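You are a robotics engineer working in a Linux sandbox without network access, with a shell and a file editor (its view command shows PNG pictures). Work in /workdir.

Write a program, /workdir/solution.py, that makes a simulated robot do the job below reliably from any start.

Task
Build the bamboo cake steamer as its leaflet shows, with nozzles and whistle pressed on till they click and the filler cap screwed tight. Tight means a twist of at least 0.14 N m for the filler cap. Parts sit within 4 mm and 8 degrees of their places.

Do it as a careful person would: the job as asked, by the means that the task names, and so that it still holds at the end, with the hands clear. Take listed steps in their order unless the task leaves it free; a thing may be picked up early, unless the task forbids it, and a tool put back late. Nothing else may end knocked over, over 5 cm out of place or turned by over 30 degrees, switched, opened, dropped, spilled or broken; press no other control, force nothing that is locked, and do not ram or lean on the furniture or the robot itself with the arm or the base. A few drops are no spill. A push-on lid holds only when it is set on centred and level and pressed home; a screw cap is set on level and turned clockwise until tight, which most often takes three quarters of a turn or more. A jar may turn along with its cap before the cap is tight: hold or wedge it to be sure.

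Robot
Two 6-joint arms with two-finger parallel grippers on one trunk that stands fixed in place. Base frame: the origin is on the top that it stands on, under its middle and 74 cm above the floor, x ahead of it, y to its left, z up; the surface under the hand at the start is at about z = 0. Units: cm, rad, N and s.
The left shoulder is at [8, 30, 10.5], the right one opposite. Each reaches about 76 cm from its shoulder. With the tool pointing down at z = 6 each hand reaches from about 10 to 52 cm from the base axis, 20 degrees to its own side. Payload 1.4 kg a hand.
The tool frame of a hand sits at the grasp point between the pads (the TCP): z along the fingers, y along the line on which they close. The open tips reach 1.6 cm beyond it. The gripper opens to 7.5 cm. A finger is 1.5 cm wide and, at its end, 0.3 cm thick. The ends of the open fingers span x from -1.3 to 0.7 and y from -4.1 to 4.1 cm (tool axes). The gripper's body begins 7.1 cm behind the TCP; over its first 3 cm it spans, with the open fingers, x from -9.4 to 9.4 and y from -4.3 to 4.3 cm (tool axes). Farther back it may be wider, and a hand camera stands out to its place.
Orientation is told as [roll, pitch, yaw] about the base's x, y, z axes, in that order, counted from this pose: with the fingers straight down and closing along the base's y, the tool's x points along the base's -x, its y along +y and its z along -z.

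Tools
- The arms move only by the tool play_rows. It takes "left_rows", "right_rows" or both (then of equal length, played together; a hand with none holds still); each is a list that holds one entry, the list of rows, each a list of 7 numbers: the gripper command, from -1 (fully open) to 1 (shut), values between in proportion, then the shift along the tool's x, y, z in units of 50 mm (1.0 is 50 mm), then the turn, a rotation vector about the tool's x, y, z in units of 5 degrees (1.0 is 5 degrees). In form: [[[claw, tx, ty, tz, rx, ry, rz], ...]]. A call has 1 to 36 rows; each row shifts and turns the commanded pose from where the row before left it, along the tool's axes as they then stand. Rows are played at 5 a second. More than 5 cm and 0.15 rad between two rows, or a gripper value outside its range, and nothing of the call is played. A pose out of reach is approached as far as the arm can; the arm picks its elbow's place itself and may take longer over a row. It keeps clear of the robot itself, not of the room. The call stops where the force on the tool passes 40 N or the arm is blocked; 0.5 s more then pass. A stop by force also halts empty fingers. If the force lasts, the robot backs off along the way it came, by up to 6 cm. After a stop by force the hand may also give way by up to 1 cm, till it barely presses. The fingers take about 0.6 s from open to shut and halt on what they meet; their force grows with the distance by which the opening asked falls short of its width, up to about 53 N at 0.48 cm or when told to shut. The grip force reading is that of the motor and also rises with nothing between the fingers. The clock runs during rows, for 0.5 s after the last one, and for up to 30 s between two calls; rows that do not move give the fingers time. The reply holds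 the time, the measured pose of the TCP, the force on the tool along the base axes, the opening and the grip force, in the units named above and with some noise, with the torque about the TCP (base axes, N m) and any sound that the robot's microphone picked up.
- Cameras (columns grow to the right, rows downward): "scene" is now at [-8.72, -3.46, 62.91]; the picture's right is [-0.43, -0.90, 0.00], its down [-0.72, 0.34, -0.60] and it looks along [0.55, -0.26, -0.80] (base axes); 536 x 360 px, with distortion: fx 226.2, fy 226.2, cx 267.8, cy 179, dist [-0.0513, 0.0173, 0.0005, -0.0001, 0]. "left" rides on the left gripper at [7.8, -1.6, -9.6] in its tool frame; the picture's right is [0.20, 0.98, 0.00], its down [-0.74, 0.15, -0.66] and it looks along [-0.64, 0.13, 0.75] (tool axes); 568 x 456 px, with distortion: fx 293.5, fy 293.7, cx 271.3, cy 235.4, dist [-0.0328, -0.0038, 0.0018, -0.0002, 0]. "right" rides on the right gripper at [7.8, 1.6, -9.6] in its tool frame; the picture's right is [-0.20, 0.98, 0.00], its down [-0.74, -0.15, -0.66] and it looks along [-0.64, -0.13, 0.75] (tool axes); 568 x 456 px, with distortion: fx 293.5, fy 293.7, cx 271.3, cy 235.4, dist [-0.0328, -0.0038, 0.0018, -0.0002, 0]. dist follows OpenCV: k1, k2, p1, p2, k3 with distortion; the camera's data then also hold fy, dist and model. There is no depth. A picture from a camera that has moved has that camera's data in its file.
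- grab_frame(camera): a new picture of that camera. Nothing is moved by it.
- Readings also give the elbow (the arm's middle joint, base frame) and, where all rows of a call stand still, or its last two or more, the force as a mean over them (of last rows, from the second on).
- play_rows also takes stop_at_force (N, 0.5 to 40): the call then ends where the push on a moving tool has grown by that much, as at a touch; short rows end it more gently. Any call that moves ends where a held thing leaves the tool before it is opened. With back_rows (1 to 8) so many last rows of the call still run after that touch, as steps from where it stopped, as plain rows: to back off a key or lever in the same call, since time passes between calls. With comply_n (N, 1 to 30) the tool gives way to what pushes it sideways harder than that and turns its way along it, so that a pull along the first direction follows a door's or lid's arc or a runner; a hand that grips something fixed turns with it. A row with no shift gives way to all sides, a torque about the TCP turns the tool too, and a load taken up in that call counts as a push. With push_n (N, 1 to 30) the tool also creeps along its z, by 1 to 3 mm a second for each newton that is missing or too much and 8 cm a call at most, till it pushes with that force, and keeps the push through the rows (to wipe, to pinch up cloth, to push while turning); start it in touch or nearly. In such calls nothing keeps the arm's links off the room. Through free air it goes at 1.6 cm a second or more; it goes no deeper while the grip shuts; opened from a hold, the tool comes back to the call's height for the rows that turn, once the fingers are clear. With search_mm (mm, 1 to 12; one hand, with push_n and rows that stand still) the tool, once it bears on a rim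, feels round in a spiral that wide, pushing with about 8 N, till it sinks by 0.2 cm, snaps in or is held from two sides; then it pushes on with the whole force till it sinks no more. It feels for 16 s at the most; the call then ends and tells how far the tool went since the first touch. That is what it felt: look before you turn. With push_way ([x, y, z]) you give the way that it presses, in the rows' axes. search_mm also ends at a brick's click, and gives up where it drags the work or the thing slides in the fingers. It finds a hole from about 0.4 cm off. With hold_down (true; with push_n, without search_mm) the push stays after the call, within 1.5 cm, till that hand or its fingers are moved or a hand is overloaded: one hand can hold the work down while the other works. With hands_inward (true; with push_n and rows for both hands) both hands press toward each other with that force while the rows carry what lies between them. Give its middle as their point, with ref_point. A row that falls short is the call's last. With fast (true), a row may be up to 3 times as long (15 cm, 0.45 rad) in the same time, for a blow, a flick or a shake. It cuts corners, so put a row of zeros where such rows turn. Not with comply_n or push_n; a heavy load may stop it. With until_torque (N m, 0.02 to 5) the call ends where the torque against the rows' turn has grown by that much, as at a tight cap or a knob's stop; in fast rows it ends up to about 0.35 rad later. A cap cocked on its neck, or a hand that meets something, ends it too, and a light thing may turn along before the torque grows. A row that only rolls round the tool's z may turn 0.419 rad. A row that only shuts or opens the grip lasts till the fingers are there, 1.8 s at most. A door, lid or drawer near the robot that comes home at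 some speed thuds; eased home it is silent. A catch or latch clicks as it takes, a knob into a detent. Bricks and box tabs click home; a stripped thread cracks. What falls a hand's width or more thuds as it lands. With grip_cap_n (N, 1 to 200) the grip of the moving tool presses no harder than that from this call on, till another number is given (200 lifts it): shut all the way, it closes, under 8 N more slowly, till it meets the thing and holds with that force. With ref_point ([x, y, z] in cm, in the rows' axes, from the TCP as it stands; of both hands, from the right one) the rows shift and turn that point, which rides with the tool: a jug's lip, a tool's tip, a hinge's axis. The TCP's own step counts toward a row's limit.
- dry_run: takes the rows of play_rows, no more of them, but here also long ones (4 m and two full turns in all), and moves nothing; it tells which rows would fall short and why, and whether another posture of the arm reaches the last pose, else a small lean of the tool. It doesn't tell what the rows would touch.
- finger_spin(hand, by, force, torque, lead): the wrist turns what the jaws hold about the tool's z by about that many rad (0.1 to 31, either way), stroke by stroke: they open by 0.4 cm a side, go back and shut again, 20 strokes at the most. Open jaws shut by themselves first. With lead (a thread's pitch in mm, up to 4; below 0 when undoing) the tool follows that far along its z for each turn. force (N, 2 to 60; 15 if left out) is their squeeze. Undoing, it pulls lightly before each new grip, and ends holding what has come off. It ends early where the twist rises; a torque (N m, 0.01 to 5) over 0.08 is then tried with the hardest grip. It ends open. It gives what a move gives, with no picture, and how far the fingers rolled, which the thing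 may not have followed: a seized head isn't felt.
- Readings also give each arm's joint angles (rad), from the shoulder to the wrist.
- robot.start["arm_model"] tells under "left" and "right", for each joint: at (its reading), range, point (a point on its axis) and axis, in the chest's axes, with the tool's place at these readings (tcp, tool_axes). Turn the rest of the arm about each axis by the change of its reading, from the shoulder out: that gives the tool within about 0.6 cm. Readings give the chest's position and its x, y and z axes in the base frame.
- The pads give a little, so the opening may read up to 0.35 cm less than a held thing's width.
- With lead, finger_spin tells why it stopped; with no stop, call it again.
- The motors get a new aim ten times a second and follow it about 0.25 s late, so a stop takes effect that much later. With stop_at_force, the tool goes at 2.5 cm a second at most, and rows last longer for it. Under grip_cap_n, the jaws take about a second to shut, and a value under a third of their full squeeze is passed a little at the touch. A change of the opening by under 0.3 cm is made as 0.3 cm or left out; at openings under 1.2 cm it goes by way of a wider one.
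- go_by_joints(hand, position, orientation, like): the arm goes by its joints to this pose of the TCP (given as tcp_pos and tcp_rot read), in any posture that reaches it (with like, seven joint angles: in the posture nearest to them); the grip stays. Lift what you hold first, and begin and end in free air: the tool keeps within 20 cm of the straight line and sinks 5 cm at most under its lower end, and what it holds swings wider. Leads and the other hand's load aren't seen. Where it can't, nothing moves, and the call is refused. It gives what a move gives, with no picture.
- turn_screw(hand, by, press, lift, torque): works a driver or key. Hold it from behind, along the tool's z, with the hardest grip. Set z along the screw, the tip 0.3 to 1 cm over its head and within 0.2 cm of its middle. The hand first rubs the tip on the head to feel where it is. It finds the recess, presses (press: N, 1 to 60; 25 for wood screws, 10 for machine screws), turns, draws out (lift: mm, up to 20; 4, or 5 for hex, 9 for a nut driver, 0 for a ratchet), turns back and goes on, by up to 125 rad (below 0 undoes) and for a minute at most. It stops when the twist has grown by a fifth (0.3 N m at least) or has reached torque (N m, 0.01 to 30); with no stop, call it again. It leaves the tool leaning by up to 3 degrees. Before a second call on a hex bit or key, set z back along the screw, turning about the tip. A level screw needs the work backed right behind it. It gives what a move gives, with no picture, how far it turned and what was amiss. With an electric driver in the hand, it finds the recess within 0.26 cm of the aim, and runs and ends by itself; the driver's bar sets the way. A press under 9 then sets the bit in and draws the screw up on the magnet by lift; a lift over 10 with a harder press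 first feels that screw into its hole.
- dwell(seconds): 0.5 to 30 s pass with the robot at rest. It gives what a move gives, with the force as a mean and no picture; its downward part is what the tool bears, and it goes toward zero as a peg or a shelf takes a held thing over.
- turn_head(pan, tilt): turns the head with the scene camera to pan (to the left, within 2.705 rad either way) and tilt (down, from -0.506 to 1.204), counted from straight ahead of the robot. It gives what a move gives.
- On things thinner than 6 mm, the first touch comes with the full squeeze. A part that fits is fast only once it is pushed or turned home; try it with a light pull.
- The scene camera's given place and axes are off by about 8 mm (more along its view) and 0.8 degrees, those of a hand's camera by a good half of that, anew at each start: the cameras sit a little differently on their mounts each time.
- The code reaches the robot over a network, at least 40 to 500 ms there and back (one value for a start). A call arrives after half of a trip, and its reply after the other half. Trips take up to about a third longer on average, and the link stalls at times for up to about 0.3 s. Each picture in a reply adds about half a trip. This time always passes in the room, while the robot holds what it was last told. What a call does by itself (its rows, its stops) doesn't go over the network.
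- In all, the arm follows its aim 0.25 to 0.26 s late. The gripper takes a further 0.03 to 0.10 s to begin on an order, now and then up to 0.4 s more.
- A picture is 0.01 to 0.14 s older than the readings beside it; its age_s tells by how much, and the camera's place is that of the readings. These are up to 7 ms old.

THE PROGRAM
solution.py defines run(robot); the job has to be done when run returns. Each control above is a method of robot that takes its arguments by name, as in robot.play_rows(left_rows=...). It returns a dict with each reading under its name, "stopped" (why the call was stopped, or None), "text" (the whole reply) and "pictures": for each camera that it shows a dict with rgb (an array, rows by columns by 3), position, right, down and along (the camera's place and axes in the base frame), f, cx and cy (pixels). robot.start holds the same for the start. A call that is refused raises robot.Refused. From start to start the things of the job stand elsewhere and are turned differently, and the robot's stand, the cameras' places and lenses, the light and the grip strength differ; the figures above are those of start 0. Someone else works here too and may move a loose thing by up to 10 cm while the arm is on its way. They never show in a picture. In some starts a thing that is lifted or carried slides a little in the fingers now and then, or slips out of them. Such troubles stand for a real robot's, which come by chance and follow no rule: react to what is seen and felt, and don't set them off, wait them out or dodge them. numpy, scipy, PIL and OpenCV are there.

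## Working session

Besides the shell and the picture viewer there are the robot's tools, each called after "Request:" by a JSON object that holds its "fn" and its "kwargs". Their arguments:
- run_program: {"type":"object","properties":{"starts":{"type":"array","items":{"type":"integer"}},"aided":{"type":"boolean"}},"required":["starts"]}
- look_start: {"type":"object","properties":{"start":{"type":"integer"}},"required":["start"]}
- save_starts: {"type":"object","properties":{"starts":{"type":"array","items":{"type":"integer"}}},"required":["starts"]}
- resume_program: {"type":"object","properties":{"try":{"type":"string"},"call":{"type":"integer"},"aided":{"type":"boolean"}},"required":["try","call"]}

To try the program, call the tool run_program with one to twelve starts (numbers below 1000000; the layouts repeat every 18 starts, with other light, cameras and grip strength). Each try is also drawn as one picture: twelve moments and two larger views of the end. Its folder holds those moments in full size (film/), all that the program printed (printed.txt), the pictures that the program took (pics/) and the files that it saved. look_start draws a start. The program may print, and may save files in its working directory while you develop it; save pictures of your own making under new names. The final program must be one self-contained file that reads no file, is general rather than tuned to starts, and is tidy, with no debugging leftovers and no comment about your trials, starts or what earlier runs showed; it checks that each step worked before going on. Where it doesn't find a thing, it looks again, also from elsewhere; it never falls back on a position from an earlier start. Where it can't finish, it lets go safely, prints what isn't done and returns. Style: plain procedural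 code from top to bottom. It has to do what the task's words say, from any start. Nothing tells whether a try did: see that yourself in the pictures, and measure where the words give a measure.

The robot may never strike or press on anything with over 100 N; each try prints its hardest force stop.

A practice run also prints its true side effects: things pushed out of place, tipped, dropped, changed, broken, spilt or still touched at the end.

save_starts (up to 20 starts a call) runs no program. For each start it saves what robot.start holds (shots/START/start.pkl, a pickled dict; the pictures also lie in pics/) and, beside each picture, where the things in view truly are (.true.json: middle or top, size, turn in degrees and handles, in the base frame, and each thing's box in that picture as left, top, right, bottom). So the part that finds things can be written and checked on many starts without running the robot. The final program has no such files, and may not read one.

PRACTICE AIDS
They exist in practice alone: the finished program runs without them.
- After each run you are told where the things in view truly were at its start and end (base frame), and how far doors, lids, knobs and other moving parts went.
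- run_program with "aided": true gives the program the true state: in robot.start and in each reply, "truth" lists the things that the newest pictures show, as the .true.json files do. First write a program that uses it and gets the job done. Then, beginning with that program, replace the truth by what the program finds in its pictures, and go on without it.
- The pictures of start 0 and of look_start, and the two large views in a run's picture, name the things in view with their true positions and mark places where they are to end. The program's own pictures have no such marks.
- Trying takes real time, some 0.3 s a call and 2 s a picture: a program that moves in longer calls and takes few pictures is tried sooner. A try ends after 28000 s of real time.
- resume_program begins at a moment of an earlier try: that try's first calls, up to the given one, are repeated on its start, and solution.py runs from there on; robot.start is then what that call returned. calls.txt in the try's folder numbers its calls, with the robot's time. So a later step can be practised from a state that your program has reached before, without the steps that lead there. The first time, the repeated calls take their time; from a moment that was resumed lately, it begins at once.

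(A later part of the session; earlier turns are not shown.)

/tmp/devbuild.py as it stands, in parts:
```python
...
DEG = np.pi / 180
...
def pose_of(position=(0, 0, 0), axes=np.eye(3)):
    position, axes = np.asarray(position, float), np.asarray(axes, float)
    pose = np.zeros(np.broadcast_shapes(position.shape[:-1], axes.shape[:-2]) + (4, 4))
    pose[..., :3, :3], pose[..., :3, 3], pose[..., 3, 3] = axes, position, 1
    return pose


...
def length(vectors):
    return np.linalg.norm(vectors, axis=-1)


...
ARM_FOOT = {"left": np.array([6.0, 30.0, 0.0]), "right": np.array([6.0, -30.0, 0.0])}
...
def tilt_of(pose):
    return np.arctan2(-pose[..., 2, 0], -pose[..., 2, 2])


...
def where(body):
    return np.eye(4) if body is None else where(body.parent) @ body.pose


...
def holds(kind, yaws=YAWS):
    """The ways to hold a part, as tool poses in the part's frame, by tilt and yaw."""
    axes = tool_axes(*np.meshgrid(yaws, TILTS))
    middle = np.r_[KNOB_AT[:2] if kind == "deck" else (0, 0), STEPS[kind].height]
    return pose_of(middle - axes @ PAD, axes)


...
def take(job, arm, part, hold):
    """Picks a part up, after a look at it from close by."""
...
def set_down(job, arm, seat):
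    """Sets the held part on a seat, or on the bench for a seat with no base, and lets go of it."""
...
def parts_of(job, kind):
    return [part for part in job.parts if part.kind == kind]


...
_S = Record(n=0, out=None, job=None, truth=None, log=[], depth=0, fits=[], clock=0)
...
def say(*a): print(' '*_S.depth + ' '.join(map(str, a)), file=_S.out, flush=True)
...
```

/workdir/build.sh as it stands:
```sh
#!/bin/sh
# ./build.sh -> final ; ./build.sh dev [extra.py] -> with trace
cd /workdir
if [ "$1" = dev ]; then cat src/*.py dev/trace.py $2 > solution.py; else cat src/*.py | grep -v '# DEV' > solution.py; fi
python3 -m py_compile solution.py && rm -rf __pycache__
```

```bash
cd /workdir; cat > dev/x8.py <<'E'
# puts a nozzle (then a cup) right in front of the right foot, and forces inward-leaning holds near that foot
_tc = taking_costs
def taking_costs(job, arm, part, hold):
    near = part.kind in ('nozzle', 'cup') and length(where(part)[:3, 3] - ARM_FOOT['right']) < 21
    return _tc(job, arm, part, hold) + 40 * near * (tilt_of(where(part) @ hold) > -8 * DEG)
_fit = fit; _S.done = set()
def fit(job, kind):
    if kind in ('nozzle', 'cup') and kind not in _S.done:
        _S.done.add(kind); arm = job.arms['right']
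        H = holds(kind)[1]; C = np.array([_tc(job, arm, p, H) for p in parts_of(job, kind)]); i, j = np.unravel_index(C.argmin(), C.shape)
        say('==== PLANT', kind, C.min())
        take(job, arm, parts_of(job, kind)[i], H[j])
        set_down(job, arm, Record(base=None, pose=pose_of(arm.foot.pose[:3, 3] * (1, 1, 0) + ((10 if kind == 'nozzle' else 10.8), 1, 0))))
    _fit(job, kind)
_sd = still_to_do
def still_to_do(job): return [t for t in _sd(job) if t not in ('tube', 'stopper', 'cap', 'tightening', 'rod')]
E
./build.sh dev dev/x8.py; cp solution.py /tmp/devbuild.py; cd dev; python3 fake.py 3 | tail -3; grep -E "PLANT|plan |SETB" /tmp/out.txt | cut -c1-60 | paste -sd'|'
```

```text
The steamer is built.
 plan 8.5 (31.70 12.30 7.20 y-88 l0.0)| plan 1.0 (36.25 2.43 8.22 y-88 l0.0)|==== PLANT nozzle 13.10718752013963| plan 5.2 (27.75 22.09 8.22 y-88 l0.0)| plan 4.5 (27.98 15.48 8.22 y-88 l0.0)| plan 15.4 (28.44 2.26 8.22 y-88 l0.0)| plan 16.7 (28.21 8.87 8.22 y-88 l0.0)|==== PLANT cup 14.488948361686022| plan 0.0 (28.21 8.87 9.87 y-88 l0.0)| plan 1.4 (27.98 15.48 9.87 y-88 l0.0)| plan 1.5 (27.75 22.09 9.87 y-88 l0.0)| plan 13.3 (28.44 2.26 9.87 y-88 l0.0)
```

```bash
cd /workdir && cat dev/x8.py && ls src && wc -l src/* solution.py
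```

```text
# puts a nozzle (then a cup) right in front of the right foot, and forces inward-leaning holds near that foot
_tc = taking_costs
def taking_costs(job, arm, part, hold):
    near = part.kind in ('nozzle', 'cup') and length(where(part)[:3, 3] - ARM_FOOT['right']) < 21
    return _tc(job, arm, part, hold) + 40 * near * (tilt_of(where(part) @ hold) > -8 * DEG)
_fit = fit; _S.done = set()
def fit(job, kind):
    if kind in ('nozzle', 'cup') and kind not in _S.done:
        _S.done.add(kind); arm = job.arms['right']
        H = holds(kind)[1]; C = np.array([_tc(job, arm, p, H) for p in parts_of(job, kind)]); i, j = np.unravel_index(C.argmin(), C.shape)
        say('==== PLANT', kind, C.min())
        take(job, arm, parts_of(job, kind)[i], H[j])
        set_down(job, arm, Record(base=None, pose=pose_of(arm.foot.pose[:3, 3] * (1, 1, 0) + ((10 if kind == 'nozzle' else 10.8), 1, 0))))
    _fit(job, kind)
_sd = still_to_do
def still_to_do(job): return [t for t in _sd(job) if t not in ('tube', 'stopper', 'cap', 'tightening', 'rod')]
a_geometry.py
b_shapes.py
c_estimate.py
d_vision.py
e_search.py
f_motion.py
g_handling.py
h_job.py
   154 src/a_geometry.py
   188 src/b_shapes.py
   172 src/c_estimate.py
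   272 src/d_vision.py
   340 src/e_search.py
   320 src/f_motion.py
   395 src/g_handling.py
   286 src/h_job.py
  2242 solution.py
  4369 total
```

Request:
{"fn": "run_program", "kwargs": {"starts": [219,220,231,222,226,225], "aided": true}}

```text
start 219: the program ran to its end; ended at 587 s after 335 calls; force stops 0; side effects: none; picture: runs/038_start219/film.png
truly, at the start (base frame, cm): steamer boiler middle [31.7, 12.3, 4.0], turned 92.0 degrees; steam deck middle [24.5, 44.4, 2.6], turned -94.0 degrees; sieve cup middle [32.3, -9.2, 2.0], turned -90.0 degrees; bamboo tube middle [40.3, 54.1, 3.5], turned -94.0 degrees; tube stopper middle [40.3, -9.2, 2.0], turned -90.0 degrees; sieve cup middle [32.3, -16.4, 2.0], turned -90.0 degrees; bamboo tube middle [39.7, 46.9, 3.5], turned -94.0 degrees; tube stopper middle [40.3, -16.4, 2.0], turned -90.0 degrees; sieve cup middle [32.3, -23.6, 2.0], turned -90.0 degrees; bamboo tube middle [39.2, 39.7, 3.5], turned -94.0 degrees; tube stopper middle [40.3, -23.6, 2.0], turned -90.0 degrees; sieve cup middle [32.3, -30.8, 2.0], turned -90.0 degrees; bamboo tube middle [45.1, 10.2, 3.1], turned -165.0 degrees; tube stopper middle [40.3, -30.8, 2.0], turned -90.0 degrees; push rod middle [48.1, -28.0, 4.5], turned -90.0 degrees; steam nozzle middle [18.9, -6.1, 1.6], turned 72.0 degrees
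truly, at the end (base frame, cm): steamer boiler middle [31.8, 12.3, 4.0], turned 92.0 degrees; steam deck middle [31.9, 12.3, 9.4], turned -88.0 degrees; sieve cup middle [28.6, 2.3, 11.5], turned -67.0 degrees; bamboo tube middle [40.3, 54.1, 3.5], turned -94.0 degrees; tube stopper middle [40.3, -9.2, 2.0], turned -90.0 degrees; sieve cup middle [28.0, 22.1, 11.5], turned -48.0 degrees; bamboo tube middle [39.7, 46.9, 3.5], turned -94.0 degrees; tube stopper middle [40.3, -16.4, 2.0], turned -90.0 degrees; sieve cup middle [28.2, 15.4, 11.5], turned -58.0 degrees; bamboo tube middle [39.2, 39.7, 3.5], turned -94.0 degrees; tube stopper middle [40.3, -23.6, 2.0], turned -90.0 degrees; sieve cup middle [28.4, 8.9, 11.5], turned -27.0 degrees; bamboo tube middle [45.1, 10.2, 3.1], turned -165.0 degrees; tube stopper middle [40.3, -30.8, 2.0], turned -90.0 degrees; push rod middle [48.1, -28.0, 4.5], turned -90.0 degrees; steam nozzle middle [28.1, 15.5, 9.9], turned 104.0 degrees
The steamer is built.

start 220: the program ran to its end; ended at 611 s after 341 calls; force stops 0; side effects: none; picture: runs/038_start220/film.png
truly, at the start (base frame, cm): steamer boiler middle [32.1, 6.0, 4.0], turned 149.0 degrees; steam deck middle [22.1, 42.8, 2.6], turned -92.0 degrees; sieve cup middle [27.3, -14.2, 2.0], turned -90.0 degrees; bamboo tube middle [37.4, 53.2, 3.5], turned -92.0 degrees; tube stopper middle [35.3, -14.2, 2.0], turned -90.0 degrees; sieve cup middle [9.8, -15.1, 1.6], turned -8.0 degrees; bamboo tube middle [37.2, 46.0, 3.5], turned -92.0 degrees; tube stopper middle [35.3, -21.4, 2.0], turned -90.0 degrees; sieve cup middle [27.6, -27.2, 2.0], turned 82.0 degrees; bamboo tube middle [37.0, 38.8, 3.5], turned -92.0 degrees; tube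 stopper middle [35.3, -28.6, 2.0], turned -90.0 degrees; sieve cup middle [27.3, -35.8, 2.0], turned -90.0 degrees; bamboo tube middle [40.8, 33.2, 3.5], turned -82.0 degrees; tube stopper middle [35.3, -35.8, 2.0], turned -90.0 degrees; push rod middle [43.1, -33.0, 4.5], turned -90.0 degrees; steam nozzle middle [24.1, -20.8, 2.0], turned 29.0 degrees
truly, at the end (base frame, cm): steamer boiler middle [32.1, 6.0, 4.0], turned 149.0 degrees; steam deck middle [32.3, 6.0, 9.4], turned -31.0 degrees; sieve cup middle [33.3, 1.3, 11.5], turned -81.0 degrees; bamboo tube middle [37.4, 53.2, 3.5], turned -92.0 degrees; tube stopper middle [35.1, -14.1, 2.0], turned -90.0 degrees; sieve cup middle [27.6, 4.6, 11.5], turned 76.0 degrees; bamboo tube middle [37.2, 46.0, 3.5], turned -92.0 degrees; tube stopper middle [35.1, -21.3, 2.0], turned -90.0 degrees; sieve cup middle [39.0, -2.1, 11.5], turned 78.0 degrees; bamboo tube middle [37.0, 38.8, 3.5], turned -92.0 degrees; tube stopper middle [35.1, -28.5, 2.0], turned -90.0 degrees; sieve cup middle [21.9, 8.0, 11.5], turned 26.0 degrees; bamboo tube middle [40.8, 33.2, 3.5], turned -82.0 degrees; tube stopper middle [35.0, -35.7, 2.0], turned -90.0 degrees; push rod middle [42.8, -33.0, 4.5], turned -90.0 degrees; steam nozzle middle [27.6, 4.6, 9.9], turned 166.0 degrees
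Setback: the nozzle could not be lined up
Setback: the cup could not be lined up
Setback: things have changed round the cup
The steamer is built.

start 231: the program ran to its end; ended at 579 s after 337 calls; force stops 0; side effects: none; picture: runs/038_start231/film.png
truly, at the start (base frame, cm): steamer boiler middle [27.6, 10.0, 4.0], turned 21.0 degrees; steam deck middle [24.5, 42.2, 2.6], turned -85.0 degrees; sieve cup middle [31.8, -13.9, 2.0], turned 97.0 degrees; bamboo tube middle [38.5, 54.2, 3.5], turned -85.0 degrees; tube stopper middle [40.3, -9.2, 2.0], turned -90.0 degrees; sieve cup middle [14.4, -6.8, 1.6], turned 162.0 degrees; bamboo tube middle [39.1, 47.0, 3.5], turned -85.0 degrees; tube stopper middle [40.3, -16.4, 2.0], turned -90.0 degrees; sieve cup middle [25.6, -24.4, 2.0], turned 3.0 degrees; bamboo tube middle [39.8, 39.9, 3.5], turned -85.0 degrees; tube stopper middle [40.3, -23.6, 2.0], turned -90.0 degrees; sieve cup middle [32.3, -30.8, 2.0], turned -90.0 degrees; bamboo tube middle [51.1, 8.5, 3.1], turned -94.0 degrees; tube stopper middle [40.3, -30.8, 2.0], turned -90.0 degrees; push rod middle [48.1, -28.0, 4.5], turned -90.0 degrees; steam nozzle middle [13.8, -20.0, 1.6], turned 4.0 degrees
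truly, at the end (base frame, cm): steamer boiler middle [27.7, 10.0, 4.0], turned 21.0 degrees; steam deck middle [27.7, 9.9, 9.4], turned -159.0 degrees; sieve cup middle [35.7, 16.8, 11.5], turned 131.0 degrees; bamboo tube middle [38.5, 54.2, 3.5], turned -85.0 degrees; tube stopper middle [40.3, -9.2, 2.0], turned -90.0 degrees; sieve cup middle [17.2, 9.8, 11.5], turned 168.0 degrees; bamboo tube middle [39.1, 47.0, 3.5], turned -85.0 degrees; tube stopper middle [40.3, -16.4, 2.0], turned -90.0 degrees; sieve cup middle [29.5, 14.5, 11.5], turned 155.0 degrees; bamboo tube middle [39.8, 39.9, 3.5], turned -85.0 degrees; tube stopper middle [40.3, -23.6, 2.0], turned -90.0 degrees; sieve cup middle [23.4, 12.2, 11.5], turned -24.0 degrees; bamboo tube middle [51.1, 8.5, 3.1], turned -94.0 degrees; tube stopper middle [40.3, -30.8, 2.0], turned -90.0 degrees; push rod middle [48.1, -28.0, 4.5], turned -90.0 degrees; steam nozzle middle [23.3, 12.1, 9.9], turned 15.0 degrees
Setback: things have changed round the nozzle
The steamer is built.

start 222: the program ran to its end; ended at 603 s after 339 calls; force stops 0; side effects: none; picture: runs/038_start222/film.png
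truly, at the start (base frame, cm): steamer boiler middle [27.4, 11.1, 4.0], turned 152.0 degrees; steam deck middle [24.3, 46.9, 2.6], turned -92.0 degrees; sieve cup middle [32.4, -12.6, 2.0], turned 136.0 degrees; bamboo tube middle [39.7, 57.1, 3.5], turned -92.0 degrees; tube stopper middle [40.3, -9.2, 2.0], turned -90.0 degrees; sieve cup middle [10.1, -13.9, 1.6], turned -10.0 degrees; bamboo tube middle [39.5, 49.9, 3.5], turned -92.0 degrees; tube stopper middle [40.3, -16.4, 2.0], turned -90.0 degrees; sieve cup middle [17.4, -12.9, 1.6], turned -168.0 degrees; bamboo tube middle [39.2, 42.7, 3.5], turned -92.0 degrees; tube stopper middle [40.3, -23.6, 2.0], turned -90.0 degrees; sieve cup middle [32.3, -30.8, 2.0], turned -90.0 degrees; bamboo tube middle [48.0, 24.5, 3.1], turned -38.0 degrees; tube stopper middle [40.3, -30.8, 2.0], turned -90.0 degrees; push rod middle [48.1, -28.0, 4.5], turned -90.0 degrees; steam nozzle middle [30.7, -22.2, 2.0], turned 92.0 degrees
truly, at the end (base frame, cm): steamer boiler middle [27.4, 11.1, 4.0], turned 152.0 degrees; steam deck middle [27.5, 11.3, 9.4], turned -28.0 degrees; sieve cup middle [34.5, 3.4, 11.5], turned 156.0 degrees; bamboo tube middle [39.7, 57.1, 3.5], turned -92.0 degrees; tube stopper middle [40.3, -9.2, 2.0], turned -90.0 degrees; sieve cup middle [23.0, 9.7, 11.5], turned -151.0 degrees; bamboo tube middle [39.5, 49.9, 3.5], turned -92.0 degrees; tube stopper middle [40.3, -16.4, 2.0], turned -90.0 degrees; sieve cup middle [28.7, 6.5, 11.5], turned 172.0 degrees; bamboo tube middle [39.2, 42.7, 3.5], turned -92.0 degrees; tube stopper middle [40.3, -23.6, 2.0], turned -90.0 degrees; sieve cup middle [17.1, 12.8, 11.5], turned -15.0 degrees; bamboo tube middle [48.0, 24.5, 3.1], turned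 -38.0 degrees; tube stopper middle [40.3, -30.8, 2.0], turned -90.0 degrees; push rod middle [48.1, -28.0, 4.5], turned -90.0 degrees; steam nozzle middle [17.1, 12.8, 9.9], turned 150.0 degrees
The steamer is built.

start 226: the program ran to its end; ended at 583 s after 311 calls; force stops 0; side effects: none; picture: runs/038_start226/film.png
truly, at the start (base frame, cm): steamer boiler middle [34.8, 10.6, 4.0], turned 162.0 degrees; steam deck middle [27.9, 45.6, 2.6], turned -96.0 degrees; sieve cup middle [30.9, -8.2, 2.0], turned -70.0 degrees; bamboo tube middle [43.8, 54.9, 3.5], turned -96.0 degrees; tube stopper middle [40.3, -9.2, 2.0], turned -90.0 degrees; sieve cup middle [32.2, -22.2, 2.0], turned -73.0 degrees; bamboo tube middle [43.1, 47.7, 3.5], turned -96.0 degrees; tube stopper middle [40.3, -16.4, 2.0], turned -90.0 degrees; sieve cup middle [10.2, -7.5, 1.6], turned 141.0 degrees; bamboo tube middle [42.4, 40.6, 3.5], turned -96.0 degrees; tube stopper middle [40.3, -23.6, 2.0], turned -90.0 degrees; sieve cup middle [32.3, -30.8, 2.0], turned -90.0 degrees; bamboo tube middle [38.5, 27.1, 3.1], turned -2.0 degrees; tube stopper middle [40.3, -30.8, 2.0], turned -90.0 degrees; push rod middle [48.1, -28.0, 4.5], turned -90.0 degrees; steam nozzle middle [23.1, -12.2, 2.0], turned -42.0 degrees
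truly, at the end (base frame, cm): steamer boiler middle [34.8, 10.6, 4.0], turned 162.0 degrees; steam deck middle [35.0, 10.7, 9.4], turned -18.0 degrees; sieve cup middle [24.5, 10.2, 11.5], turned -74.0 degrees; bamboo tube middle [43.8, 54.9, 3.5], turned -96.0 degrees; tube stopper middle [39.6, -9.5, 2.0], turned -90.0 degrees; sieve cup middle [30.8, 8.2, 11.5], turned -26.0 degrees; bamboo tube middle [43.1, 47.7, 3.5], turned -96.0 degrees; tube stopper middle [39.7, -16.7, 2.0], turned -90.0 degrees; sieve cup middle [37.1, 6.2, 11.5], turned -121.0 degrees; bamboo tube middle [42.4, 40.6, 3.5], turned -96.0 degrees; tube stopper middle [39.8, -23.9, 2.0], turned -90.0 degrees; sieve cup middle [43.3, 4.3, 11.5], turned -49.0 degrees; bamboo tube middle [38.5, 27.1, 3.1], turned -2.0 degrees; tube stopper middle [39.8, -31.1, 2.0], turned -90.0 degrees; push rod middle [47.7, -28.2, 4.5], turned -89.0 degrees; steam nozzle middle [37.1, 6.2, 9.9], turned 99.0 degrees
The steamer is built.

start 225: the program ran to its end; ended at 619 s after 356 calls; force stops 0; side effects: none; picture: runs/038_start225/film.png
truly, at the start (base frame, cm): steamer boiler middle [22.3, 2.5, 4.0], turned 31.0 degrees; steam deck middle [24.8, 35.8, 2.6], turned -94.0 degrees; sieve cup middle [12.5, -17.0, 1.6], turned -39.0 degrees; bamboo tube middle [40.6, 45.5, 3.5], turned -94.0 degrees; tube stopper middle [35.3, -19.2, 2.0], turned -90.0 degrees; sieve cup middle [27.3, -26.4, 2.0], turned -90.0 degrees; bamboo tube middle [40.0, 38.3, 3.5], turned -94.0 degrees; tube stopper middle [35.3, -26.4, 2.0], turned -90.0 degrees; sieve cup middle [27.3, -33.6, 2.0], turned -90.0 degrees; bamboo tube middle [39.5, 31.1, 3.5], turned -94.0 degrees; tube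 stopper middle [35.3, -33.6, 2.0], turned -90.0 degrees; sieve cup middle [27.3, -40.8, 2.0], turned -90.0 degrees; bamboo tube middle [44.5, 13.1, 3.1], turned -125.0 degrees; tube stopper middle [35.3, -40.8, 2.0], turned -90.0 degrees; push rod middle [43.1, -38.0, 4.5], turned -90.0 degrees; steam nozzle middle [24.6, -19.5, 2.0], turned -110.0 degrees
truly, at the end (base frame, cm): steamer boiler middle [22.3, 2.5, 4.0], turned 31.0 degrees; steam deck middle [22.3, 2.4, 9.4], turned -148.0 degrees; sieve cup middle [28.8, 10.7, 11.5], turned 8.0 degrees; bamboo tube middle [40.6, 45.5, 3.5], turned -94.0 degrees; tube stopper middle [35.2, -19.5, 2.0], turned -90.0 degrees; sieve cup middle [17.6, 3.7, 11.5], turned 27.0 degrees; bamboo tube middle [40.0, 38.3, 3.5], turned -94.0 degrees; tube stopper middle [35.2, -26.7, 2.0], turned -90.0 degrees; sieve cup middle [23.2, 7.2, 11.5], turned 105.0 degrees; bamboo tube middle [39.5, 31.1, 3.5], turned -94.0 degrees; tube stopper middle [35.3, -33.9, 2.0], turned -90.0 degrees; sieve cup middle [12.0, 0.3, 11.5], turned 30.0 degrees; bamboo tube middle [44.5, 13.1, 3.1], turned -125.0 degrees; tube stopper middle [35.3, -41.1, 2.0], turned -90.0 degrees; push rod middle [43.1, -38.2, 4.5], turned -90.0 degrees; steam nozzle middle [28.8, 10.6, 9.9], turned 69.0 degrees
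Setback: the nozzle could not be lined up
The steamer is built.
```

```bash
cd /workdir; cat dev/ev.sh; grep -n -E "PLANT|Setback|TAKE|take|tilt" runs/038_start220/out.txt | head -60
```

```text
#!/bin/sh
# ev.sh RUN from to : events of a run between two calls
awk -v a=$2 -v b=$3 '{ if (match($0,/#[0-9]+ /)) n=substr($0,RSTART+1,RLENGTH-2)+0; if (n>=a && n<=b) print }' /workdir/runs/$1/out.txt | grep -E "====|HUNT|SETBACK|TAKE|LOOK.*\+|^ *rel|BARRED|WAY|limit at|out of reach|lowered" | sed -E "s/ [a-z]{3}[0-9]+:-?[0-9]+\/[0-9]+//g; s/ \?[a-z0-9]+:-?[0-9]+//g; s/ lost:.*//; s/ cpu [0-9]+//; s/ M \[[^]]*\]//; s/([0-9]\.[0-9])[0-9]/\1/g; s/ +/ /g; s/\(the readings.*//" | cut -c1-${W:-150} | paste -sd'|'
70: TAKE left dec1 (22.14 42.67 0.42 y-92 l0.0) grip (23.08 42.79 4.36 y-32 l160.0)
119: TAKE right whi4 (43.38 -23.31 0.40 y-0 l0.0) grip (42.87 -23.40 5.24 y10 l145.0)
168:==== PLANT nozzle 13.092025104177921
169:TAKE right noz19 (14.09 -21.59 0.00 y0 l0.0) grip (14.45 -21.46 3.32 y20 l155.0)
240: TAKE right noz7 (20.37 -12.31 0.41 y0 l0.0) grip (20.22 -12.49 3.78 y50 l165.0)
291: TAKE right noz11 (24.12 -20.82 0.40 y4 l0.0) grip (24.31 -20.69 3.77 y34 l165.0)
334: TAKE right noz15 (20.26 -35.97 0.40 y0 l0.0) grip (20.48 -36.05 3.77 y-20 l165.0)
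377: TAKE right noz19 (13.97 -21.52 -0.02 y20 l0.5) grip (14.16 -21.45 3.35 y20 l165.5)
424:==== PLANT cup 13.014734228815865
425:TAKE right cup16 (9.73 -15.13 -0.01 y12 l0.0) grip (9.97 -14.83 3.10 y52 l155.0)
492: TAKE right cup12 (27.24 -14.29 0.41 y1 l0.0) grip (27.01 -14.49 3.55 y41 l160.0)
529: TAKE right cup8 (27.59 -27.33 0.37 y-8 l0.0) grip (27.35 -27.34 3.54 y2 l165.0)
541: TAKE right cup20 (27.18 -36.00 0.38 y4 l0.0) grip (26.97 -35.78 3.53 y-46 l160.0)
584: TAKE right cup8 (27.65 -20.59 0.40 y-8 l0.0) grip (27.36 -20.71 3.55 y22 l160.0)
627: TAKE right cup16 (9.73 -15.10 -0.09 y33 l1.7) grip (9.81 -14.79 3.07 y83 l163.5)
668: TAKE left cup16 (11.97 -8.14 -0.05 y43 l1.3) grip (12.02 -7.80 3.09 y-87 l159.5)
```

```bash
cd /workdir && cat src/g_handling.py
```

```text
# ---------------------------------------------------------------- handling the parts

PAD = np.array([0.0, 0.0, 0.9])
TILTS = np.array([-35, -25, -15, -5, 10, 15, 20, 25, 30, 35, 40]) * DEG
STEEP_TILTS = np.arange(-60, 61, 4) * DEG


def leaflet_step(base, places, height, width, depth, push, yaws=(0.0,)):
    """On which part and where on it a part goes, at which height it is held and how wide it is there,
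    how deep it goes onto or into its seat, and how hard it is pushed to make it enter."""
    return Record(base=base, poses=[upright(place, yaw) for place in places for yaw in yaws],
                  height=height, width=width, depth=depth, push=push)


STEPS = {
    "deck": leaflet_step("boiler", [UP * DECK_SEAT], 3.1, 2.7, 0.8, 5, yaws=(0.0, np.pi)),
    "whistle": leaflet_step("deck", [WHISTLE_AT], 4.1, 2.06, 0.9, 5),
    "cap": leaflet_step("deck", [NECK_AT + UP * 0.65], 1.7, 3.84, 0.45, 6),
    "nozzle": leaflet_step("deck", STUBS_AT, 2.5, 1.58, 1.1, 18),
    "rod": leaflet_step("deck", [HOLDER_AT], 7.4, 2.66, 2.85, 5),
    "cup": leaflet_step("nozzle", [UP * 1.65], 2.3, 4.7, 1.55, 5),
    "tube": leaflet_step("cup", [UP * 1.9], 4.9, 3.88, 1.2, 3),
    "stopper": leaflet_step("tube", [UP * 5.38], 2.65, 1.48, 0.85, 3),
}
WIDEST_AT = {"whistle": 4.1, "cap": 1.5, "nozzle": 1.0, "rod": 7.4, "cup": 2.3, "tube": 4.7, "stopper": 1.2}
CLICKING = ("whistle", "nozzle")
PROBES = 0.19 * np.array([(0, 0), (-1, 0), (0, 1), (1, 0), (0, -1), (-2, 0), (-1, 1), (-1, -1), (1.6, 0.6)])


def open_for(job, part):
    """How far the fingers open for a part: less where it stands close to others."""
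    form, width = SHAPES[part.kind], STEPS[part.kind].width
    if part.fallen:
        return min(max(2 * form.radius, form.height) + 2, FULL_OPENING)
    room = room_at(job, apply(where(part), UP), [part])[0]
    return np.clip(2 * room - 2, width + 1.3, width + 2.6)


def before(grip):
    """Where the hand stops for a last look on its way to a grip."""
    yaw, back = yaw_of(grip), np.interp(tilt_of(grip), [-25 * DEG, 0], [-2, 2])
    return pose_of(np.stack([-back * np.cos(yaw), -back * np.sin(yaw), 3.8 + 0 * yaw], -1)) @ grip


def holds(kind, yaws=YAWS):
    """The ways to hold a part, as tool poses in the part's frame, by tilt and yaw."""
    axes = tool_axes(*np.meshgrid(yaws, TILTS))
    middle = np.r_[KNOB_AT[:2] if kind == "deck" else (0, 0), STEPS[kind].height]
    return pose_of(middle - axes @ PAD, axes)


def behind_boiler(job, arm, part, poses):
    """At which tool poses the boiler hides a part from the hand's camera."""
    eyes, middle = (poses @ arm.mount)[..., :3, 3], apply(where(part), UP * SHAPES[part.kind].height / 2)
    return hidden_by(SHAPES["boiler"], where(job.boiler), eyes.reshape(-1, 3), middle).reshape(eyes.shape[:-1])


def taking_costs(job, arm, part, hold):
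    """How badly these holds suit for picking a part up."""
    poses = where(part) @ hold
    costs = sum(awkwardness(job, arm, pose, open_for(job, part), [part]) for pose in (poses, before(poses)))
    costs = costs / 2 + strain(arm, raised(poses, 3)) + 8 * behind_boiler(job, arm, part, before(poses))
    return costs + ((tilt_of(poses) - 18 * DEG) / (12 * DEG)) ** 2


def setting_costs(job, arm, kind, poses):
    """How badly these tool poses suit for setting a part down."""
    step = STEPS[kind]
    return awkwardness(job, arm, poses, step.width + 1, [arm.held]) + strain(arm, raised(poses, step.depth + 1.8))


def grips(arm, part):
    if part.fallen:
        return arm.claw == 1 and arm.opening > 0.9
    return abs(arm.opening - STEPS[part.kind].width + 0.15) < 0.4


def check_hold(arm):
    if not grips(arm, arm.held):
        raise Setback(f"the {arm.held.kind} has slipped out of the fingers")
    arm.held.gripped_at = where(arm.held)[:3, 3]


def close_on(job, arm, part, grip):
    """Brings the open fingers round a part and shuts them."""
    shift(job, arm, grip, stop_at_force=8)
    if length(where(arm.tool)[:3, 3] - grip[:3, 3]) > 0.15 and length(arm.force) < 6:
        shift(job, arm, grip, stop_at_force=8)
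    if length(where(arm.tool)[:3, 3] - grip[:3, 3]) < 0.45:
        set_opening(job, arm, 0)
    if not grips(arm, part):
        set_opening(job, arm, open_for(job, part))
        shift(job, arm, before(grip))
        add_doubt(job, part, drift(part))
        part.misses += 1
        raise Setback(f"the fingers did not get round the {part.kind}")


def take(job, arm, part, hold):
    """Picks a part up, after a look at it from close by."""
    call_on(job, arm)
    planned, cost = where(part) @ hold, taking_costs(job, arm, part, hold)
    travel(job, arm, before(planned), open_for(job, part), onward=[planned, raised(planned, 3.4)])
    look(job, arm.hand, None if behind_boiler(job, arm, part, where(arm.tool)) else part)
    if part.kind not in LARGE:
        part.pose = min(part.pose @ upright((0, 0, 0), np.arange(360) * DEG),
                        key=lambda pose: length(step_between(planned, where(part.parent) @ pose @ hold)[3:]))
    moved = length(step_between(planned, where(part) @ hold) * (1, 1, 1, 4, 4, 4))
    if part.lost or moved > 1.5 or taking_costs(job, arm, part, hold) > cost + 15:
        raise Setback(f"things have changed round the {part.kind}")
    if moved > 0.5:
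        shift(job, arm, before(where(part) @ hold))
    close_on(job, arm, part, where(part) @ hold)
    part.origin = None if part.parent else Record(base=None, pose=where(part))
    pose = inverse(where(arm.tool)) @ where(part)
    pose[1, 3] -= (pose @ hold)[1, 3]
    put(job, part, arm.tool, where(arm.tool) @ pose, doubt(0.1, 0.3, 1.5, 1.5))
    arm.held, part.dropped, part.hunts = part, None, 0
    check_hold(arm)
    shift(job, arm, raised(where(arm.tool), 3.4))
    check_hold(arm)


def carrying(part, place, height=0.0):
    """The tool pose with which the held part is this high over a place."""
    return raised(place, height) @ inverse(part.pose)


def place_of(seat):
    return where(seat.base) @ seat.pose


def height_over(part, seat):
    return (where(part) - place_of(seat))[2, 3]


def aim_for(job, seat):
    """A seat's place made level and, where a stack has play, drawn toward the plumb line of its stub."""
    point = place_of(seat)[:3, 3]
    if seat.base and seat.base.kind in ("cup", "tube"):
        ways = (apply((where(job.deck) + place_of(job.deck.seat)) / 2, STUBS_AT) - point) * (1, 1, 0)
        point = point + unit(min(ways, key=length)) * min(length(ways).min(), 0.15)
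    return upright(point, yaw_of(place_of(seat)))


def line_up(job, arm, seat, depth):
    """Brings the held part to just above its seat, by pictures of both. Gives its place, turned to suit the hand."""
    part = arm.held
    if not known(seat.base):
        raise Setback("the steamer is not where it was")
    spins = upright((0, 0, 0), np.zeros(1) if part.kind in LARGE else YAWS)
    spin = spins[setting_costs(job, arm, part.kind, carrying(part, place_of(seat) @ spins)).argmin()]
    home = carrying(part, place_of(seat) @ spin)
    travel(job, arm, raised(home, depth + 1.8), pace=2 if part.kind in LARGE else 3, onward=[home])
    for _ in range(5):
        check_hold(arm)
        add_doubt(job, part, doubt(0.02, 0.2, 0.5, 0.5))
        look(job, arm.hand, job.deck if rides_on(seat.base, job.deck) else None)
        if not known(seat.base):
            raise Setback("the steamer is not where it was")
        place = aim_for(job, seat) @ spin
        miss = step_between(where(part), raised(place, depth + 0.7))
        if length(miss[:3]) < 0.3 and length(miss[3:]) * SHAPES[part.kind].radius < 0.25:
            return place
        shift(job, arm, carrying(part, place, depth + (0.7 if length(miss[:2]) < 1 else 1.8)))
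    raise Setback(f"the {part.kind} could not be lined up")


def lower(job, arm, place, depth):
    """Lowers the held part till it touches."""
    part = arm.held
    for height in (0.55, 0.45, 0.4):
        shift(job, arm, carrying(part, place, depth + height))
        if length((where(part) - place)[:2, 3]) < 0.05:
            break
    shift(job, arm, carrying(part, place, -0.6), pace=0.25, rest=0, stop_at_force=4)
    check_hold(arm)


def downward(arm):
    return [float(value) for value in -where(arm.tool)[2, :3]]


def press(job, arm, force):
    """Presses straight down and eases off again."""
    play(job, arm, [arm.command] * 10, push_n=force, push_way=downward(arm))
    play(job, arm, [arm.command] * 7, push_n=1, push_way=downward(arm))
    check_hold(arm)


def feel_for_seat(job, arm, seat, place):
    """Lowers the held part at a place, and then a little beside it, till it sinks into its seat."""
    part, step = arm.held, STEPS[arm.held.kind]
    for probe in PROBES:
        lower(job, arm, pose_of(turn(UP * yaw_of(where(arm.tool)))[:, :2] @ probe) @ place, step.depth)
        if height_over(part, seat) > 0.3 or part is job.cap:
            press(job, arm, step.push)
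        if height_over(part, seat) < min(0.68 * step.depth, 0.55) or job.clicked:
            return True
        shift(job, arm, raised(where(arm.tool), 0.7))
    return False


def seat_part(job, arm, seat):
    """Sets the held part on its seat and pushes it home. False if it stays too high or does not click."""
    kind, job.clicked = arm.held.kind, False
    if not feel_for_seat(job, arm, seat, line_up(job, arm, seat, STEPS[kind].depth)):
        return False
    for force in (18, 25, 30):
        if kind in CLICKING and not job.clicked:
            press(job, arm, force)
    return job.clicked or kind not in CLICKING


def let_go(job, arm, seat):
    """Opens the fingers a little, draws back and looks at the part that was set down."""
    part = arm.held
    pose = upright(np.r_[(where(part) + place_of(seat))[:2, 3] / 2, place_of(seat)[2, 3]], yaw_of(where(part)))
    put(job, part, seat.base, pose, doubt(0.15, 0.1, 6 / max(SHAPES[part.kind].radius, 3), 1))
    arm.held = None
    set_opening(job, arm, STEPS[part.kind].width + 1)
    shift(job, arm, raised(where(arm.tool), 3))
    look(job, arm.hand)


def sits(part, seat):
    """Whether a part is, by the pictures, on its seat."""
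    pose = inverse(place_of(seat)) @ where(part)
    lean = lean_of(pose)
    return length(pose[:2, 3]) < 0.4 and lean < 7 * DEG and pose[2, 3] + 0.6 * lean * SHAPES[part.kind].radius < 0.4


def set_down(job, arm, seat):
    """Sets the held part on a seat, or on the bench for a seat with no base, and lets go of it."""
    part = arm.held
    if seat.base is None:
        lower(job, arm, line_up(job, arm, seat, 0), 0)
        return let_go(job, arm, seat)
    for _ in range(3):
        if seat_part(job, arm, seat):
            break
        shift(job, arm, raised(where(arm.tool), STEPS[part.kind].depth + 1.8 - height_over(part, seat)))
        add_doubt(job, part, drift(part))
    else:
        raise Setback(f"the {part.kind} does not go home")
    let_go(job, arm, seat)
    if part.kind in CLICKING:
        put(job, part, seat.base, place_of(seat), doubt(0.02, 0.02, 0.3, 0.3))
    elif part.seen is False:
        lose(job, part)
    if part.lost or not sits(part, seat):
        raise Setback(f"the {part.kind} does not sit right")
    part.seat = seat
    arm.setbacks, other_arm(job, arm).setbacks = [], []
    if part is job.deck:
        boiler, deck = where(job.boiler), where(part)
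        put(job, part, None, upright(np.r_[deck[:2, 3], DECK_SEAT], yaw_of(deck)), doubt(0.3, 0.03, 0.1, 1))
        put(job, job.boiler, part, boiler, doubt(0.1, 0.03, 0.1, 0.5))


def let_fall(job, arm):
    """Opens a hand whose part has slipped out or is to find its own rest, and draws back."""
    part, arm.held = arm.held, None
    pose = where(part)
    pose[2, 3] = resting(part.kind, pose[:3, :3], 0)[2, 3]
    put(job, part, None, pose, np.zeros(6))
    part.lost, part.dropped = True, [pose[:3, 3], part.gripped_at]
    set_opening(job, arm, arm.opening + 1.2)
    if strain(arm, raised(where(arm.tool), 3.6)) < TOO_HARD:
        shift(job, arm, raised(where(arm.tool), 3.6))


def steep_costs(job, arm, part, poses):
    """How badly tool poses suit in which the gripper's body may near the ground, or a tray's rim may be in the
    fingers' way or between them."""
    balls = hand_balls(arm, open_for(job, part))
    points = apply(poses, balls[:, :3])
    depths, heights = tray_depth(job, points), points[..., 2] - TRAY_RIM
    body = np.min((heights - balls[:, 3])[..., FINGER_BALLS:], -1)
    fingers = np.min(np.hypot(depths, np.maximum(heights, 0)) - balls[:, 3], -1)
    astride = np.ptp(np.tanh(depths[..., [0, FINGER_BALLS // 2]] / 1.3), axis=-1) * (heights[..., 0] < 1)
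    costs = awkwardness(job, arm, poses, open_for(job, part), [part], margin=0.9) + strain(arm, raised(poses, 3.6))
    return costs + 30 * np.maximum(0.6 - body, 0) ** 2 + 12 * np.maximum(0.9 - fingers, 0) ** 2 + 20 * astride


def righting_hold(job, arm, part):
    """The cost of an arm's best grip on a fallen part, and that grip: across it, as much from its top as can be,
    or else by its two ends."""
    form, pose = SHAPES[part.kind], where(part)
    yaws = np.arctan2(pose[1, 2], pose[0, 2]) + np.arange(0, 360, 15) * DEG
    axes = tool_axes(*np.meshgrid(yaws, STEEP_TILTS)).reshape(-1, 3, 3)
    slant = np.arcsin(np.minimum(abs(axes[:, :, 1] @ pose[:3, 2]), 1))
    lengthwise = (slant > 68 * DEG) & (form.height < FULL_OPENING - 1)
    skew = np.where(lengthwise, slant.max() - slant, slant)
    pads = apply(pose, np.outer(np.where(lengthwise, form.height / 2, WIDEST_AT[part.kind]), UP))
    pads[:, 2] = np.maximum(pads[:, 2], ground_height(job, pads) + 1.2)
    poses = pose_of(pads - axes @ PAD, axes)
    from_top = np.arccos(np.clip(-axes[:, :, 2] @ pose[:3, 2], -1, 1))
    costs = np.maximum(steep_costs(job, arm, part, poses), steep_costs(job, arm, part, before(poses)))
    costs += 2 * TOO_HARD * (costs > 45) + np.maximum(from_top / DEG, 25) / 4
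    costs += lengthwise * (3 + 5 * length(axes[:, :2, 2])) + 50 * form.radius * skew
    costs += 8 * behind_boiler(job, arm, part, before(poses))
    return costs.min(), inverse(pose) @ poses[costs.argmin()]


def righting_place(job, arm):
    """Where to set a fallen part that is held: upright if the hand can turn it so far, else lying as near to
    upright as can be, with its top toward the arm."""
    part, form = arm.held, SHAPES[arm.held.kind]
    tilts = STEEP_TILTS + np.arctan2(-part.pose[0, 2], -part.pose[2, 2]) % (4 * DEG)
    axes = tool_axes(*np.meshgrid(YAWS, tilts)).reshape(-1, 3, 3) @ part.pose[:3, :3]
    spots = spare_spots(job, part, [arm])[:, None]
    places = pose_of(spots) @ resting(part.kind, axes, WIDEST_AT[part.kind])
    rests = np.array([0] + FALLEN_LEANS[part.kind]) * DEG
    topple = (lean_of(places)[..., None] - rests) * form.height / form.pieces[0].rings[:2, 0].max()
    costs = np.min(8 * topple**2 + 14 * rests, -1) + steep_costs(job, arm, part, carrying(part, places))
    costs += 4 * np.sum(axes[:, :, 2] * unit(spots - arm.foot.pose[:3, 3]), -1) + 2 * np.arange(len(spots))[:, None]
    job.cost = costs.min()  # DEV
    return places[np.unravel_index(costs.argmin(), costs.shape)]


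def set_upright(job, arm):
    """Turns a fallen part that is held toward upright and sets it down."""
    part = arm.held
    add_doubt(job, part, doubt(0.15, 0.1, 3, 3))
    look(job, arm.hand)
    place = righting_place(job, arm)
    travel(job, arm, carrying(part, place, 2.5), pace=3, onward=[carrying(part, place)])
    lower(job, arm, place, 0)
    let_fall(job, arm)
    look(job, arm.hand)


def stand_up(job, part):
    """Looks at a fallen part once more, picks it up and sets it on its foot, or nearer to that."""
    form, pose = SHAPES[part.kind], where(part)
    top = apply(pose, UP * form.height / 2)[0] + UP * (form.radius + 1.2)
    look_at(job, job.arms.values(), top, job.chance.uniform(-0.8, 0.8), part)
    if part.lost or not part.fallen or length((where(part) - pose)[:3, 3]) > 3:
        raise Setback(f"the {part.kind} does not lie as it seemed to")
    arm = min(job.arms.values(), key=lambda arm: righting_hold(job, arm, part)[0])
    cost, hold = righting_hold(job, arm, part)
    if cost > 2 * TOO_HARD:
        lose(job, part)
        raise Setback(f"no arm gets at the fallen {part.kind}")
    take(job, arm, part, hold)
    set_upright(job, arm)


def widest_stroke(job, arm, place):
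    """The longest clockwise row of tool poses in which the arm can hold a cap at this place."""
    poses = place @ holds("cap", heading_to(arm, place[:3, 3]) - yaw_of(place) - 0.125 * np.arange(-14, 15))
    costs = awkwardness(job, arm, poses, STEPS["cap"].width + 1.4, [job.cap], margin=0.9)
    costs += strain(arm, before(poses)) / 3 + strain(arm, raised(poses, 3)) / 3
    rows = [poses[tilt, list(run)] for tilt in np.flatnonzero(TILTS > 0)
            for free, run in itertools.groupby(range(poses.shape[1]), lambda i: costs[tilt, i] < 10) if free]
    return max(rows, key=len, default=[])


def tighten(job):
    """Screws the cap down stroke by stroke, till it holds against a twist well over the one asked for."""
    neck = pose_of(NECK_AT + UP * 0.25)
    strokes = [(arm, widest_stroke(job, arm, where(job.deck) @ neck)) for arm in job.arms.values()]
    arm, stroke = max(strokes, key=lambda entry: len(entry[1]) + 6 * (entry[0] is job.busy))
    if len(stroke) < 6:
        raise Setback("no arm can turn the cap")
    stroke = inverse(where(job.deck)) @ stroke
    call_on(job, arm)
    travel(job, arm, before(where(job.deck) @ stroke[0]), STEPS["cap"].width + 1.4)
    planned = where(job.cap)
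    look(job, arm.hand, job.deck)
    if job.deck.lost or length((where(job.cap) - planned)[:3, 3]) > 1:
        raise Setback("the steamer is not where it was")
    for _ in range(3 + 150 // (len(stroke) - 3)):
        close_on(job, arm, job.cap, where(job.deck) @ stroke[0])
        push = dict(push_n=4, push_way=downward(arm))
        if glide(job, arm, where(job.deck) @ stroke[1:-2], until_torque=0.3, **push)["stopped"]:
            middle = where(job.deck) @ neck
            onward = middle @ upright((0, 0, 0), -0.07 * np.array([1, 2, 3, 3])) @ inverse(middle) @ where(arm.tool)
            job.tight = glide(job, arm, onward, **push)[arm.hand + "_moment"][2] > 0.32 and grips(arm, job.cap)
        set_opening(job, arm, STEPS["cap"].width + 1.4)
        add_doubt(job, job.cap, doubt(0, 0.2, 0, 0))
        if job.tight:
            job.cap.seat.pose = pose_of(NECK_AT)
            put(job, job.cap, job.deck, place_of(job.cap.seat), doubt(0.05, 0.3, 1, 1))
            break
        reached = np.argmin(abs(wrapped(yaw_of(where(job.deck) @ stroke) - yaw_of(where(arm.tool)))))
        glide(job, arm, raised(where(job.deck) @ stroke[reached::-1], 0.5))
    shift(job, arm, raised(where(arm.tool), 3))
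    look(job, arm.hand)
    if not (job.tight and sits(job.cap, job.cap.seat)):
        job.tight, job.cap.seat = False, None
        raise Setback("the cap does not screw down")
```

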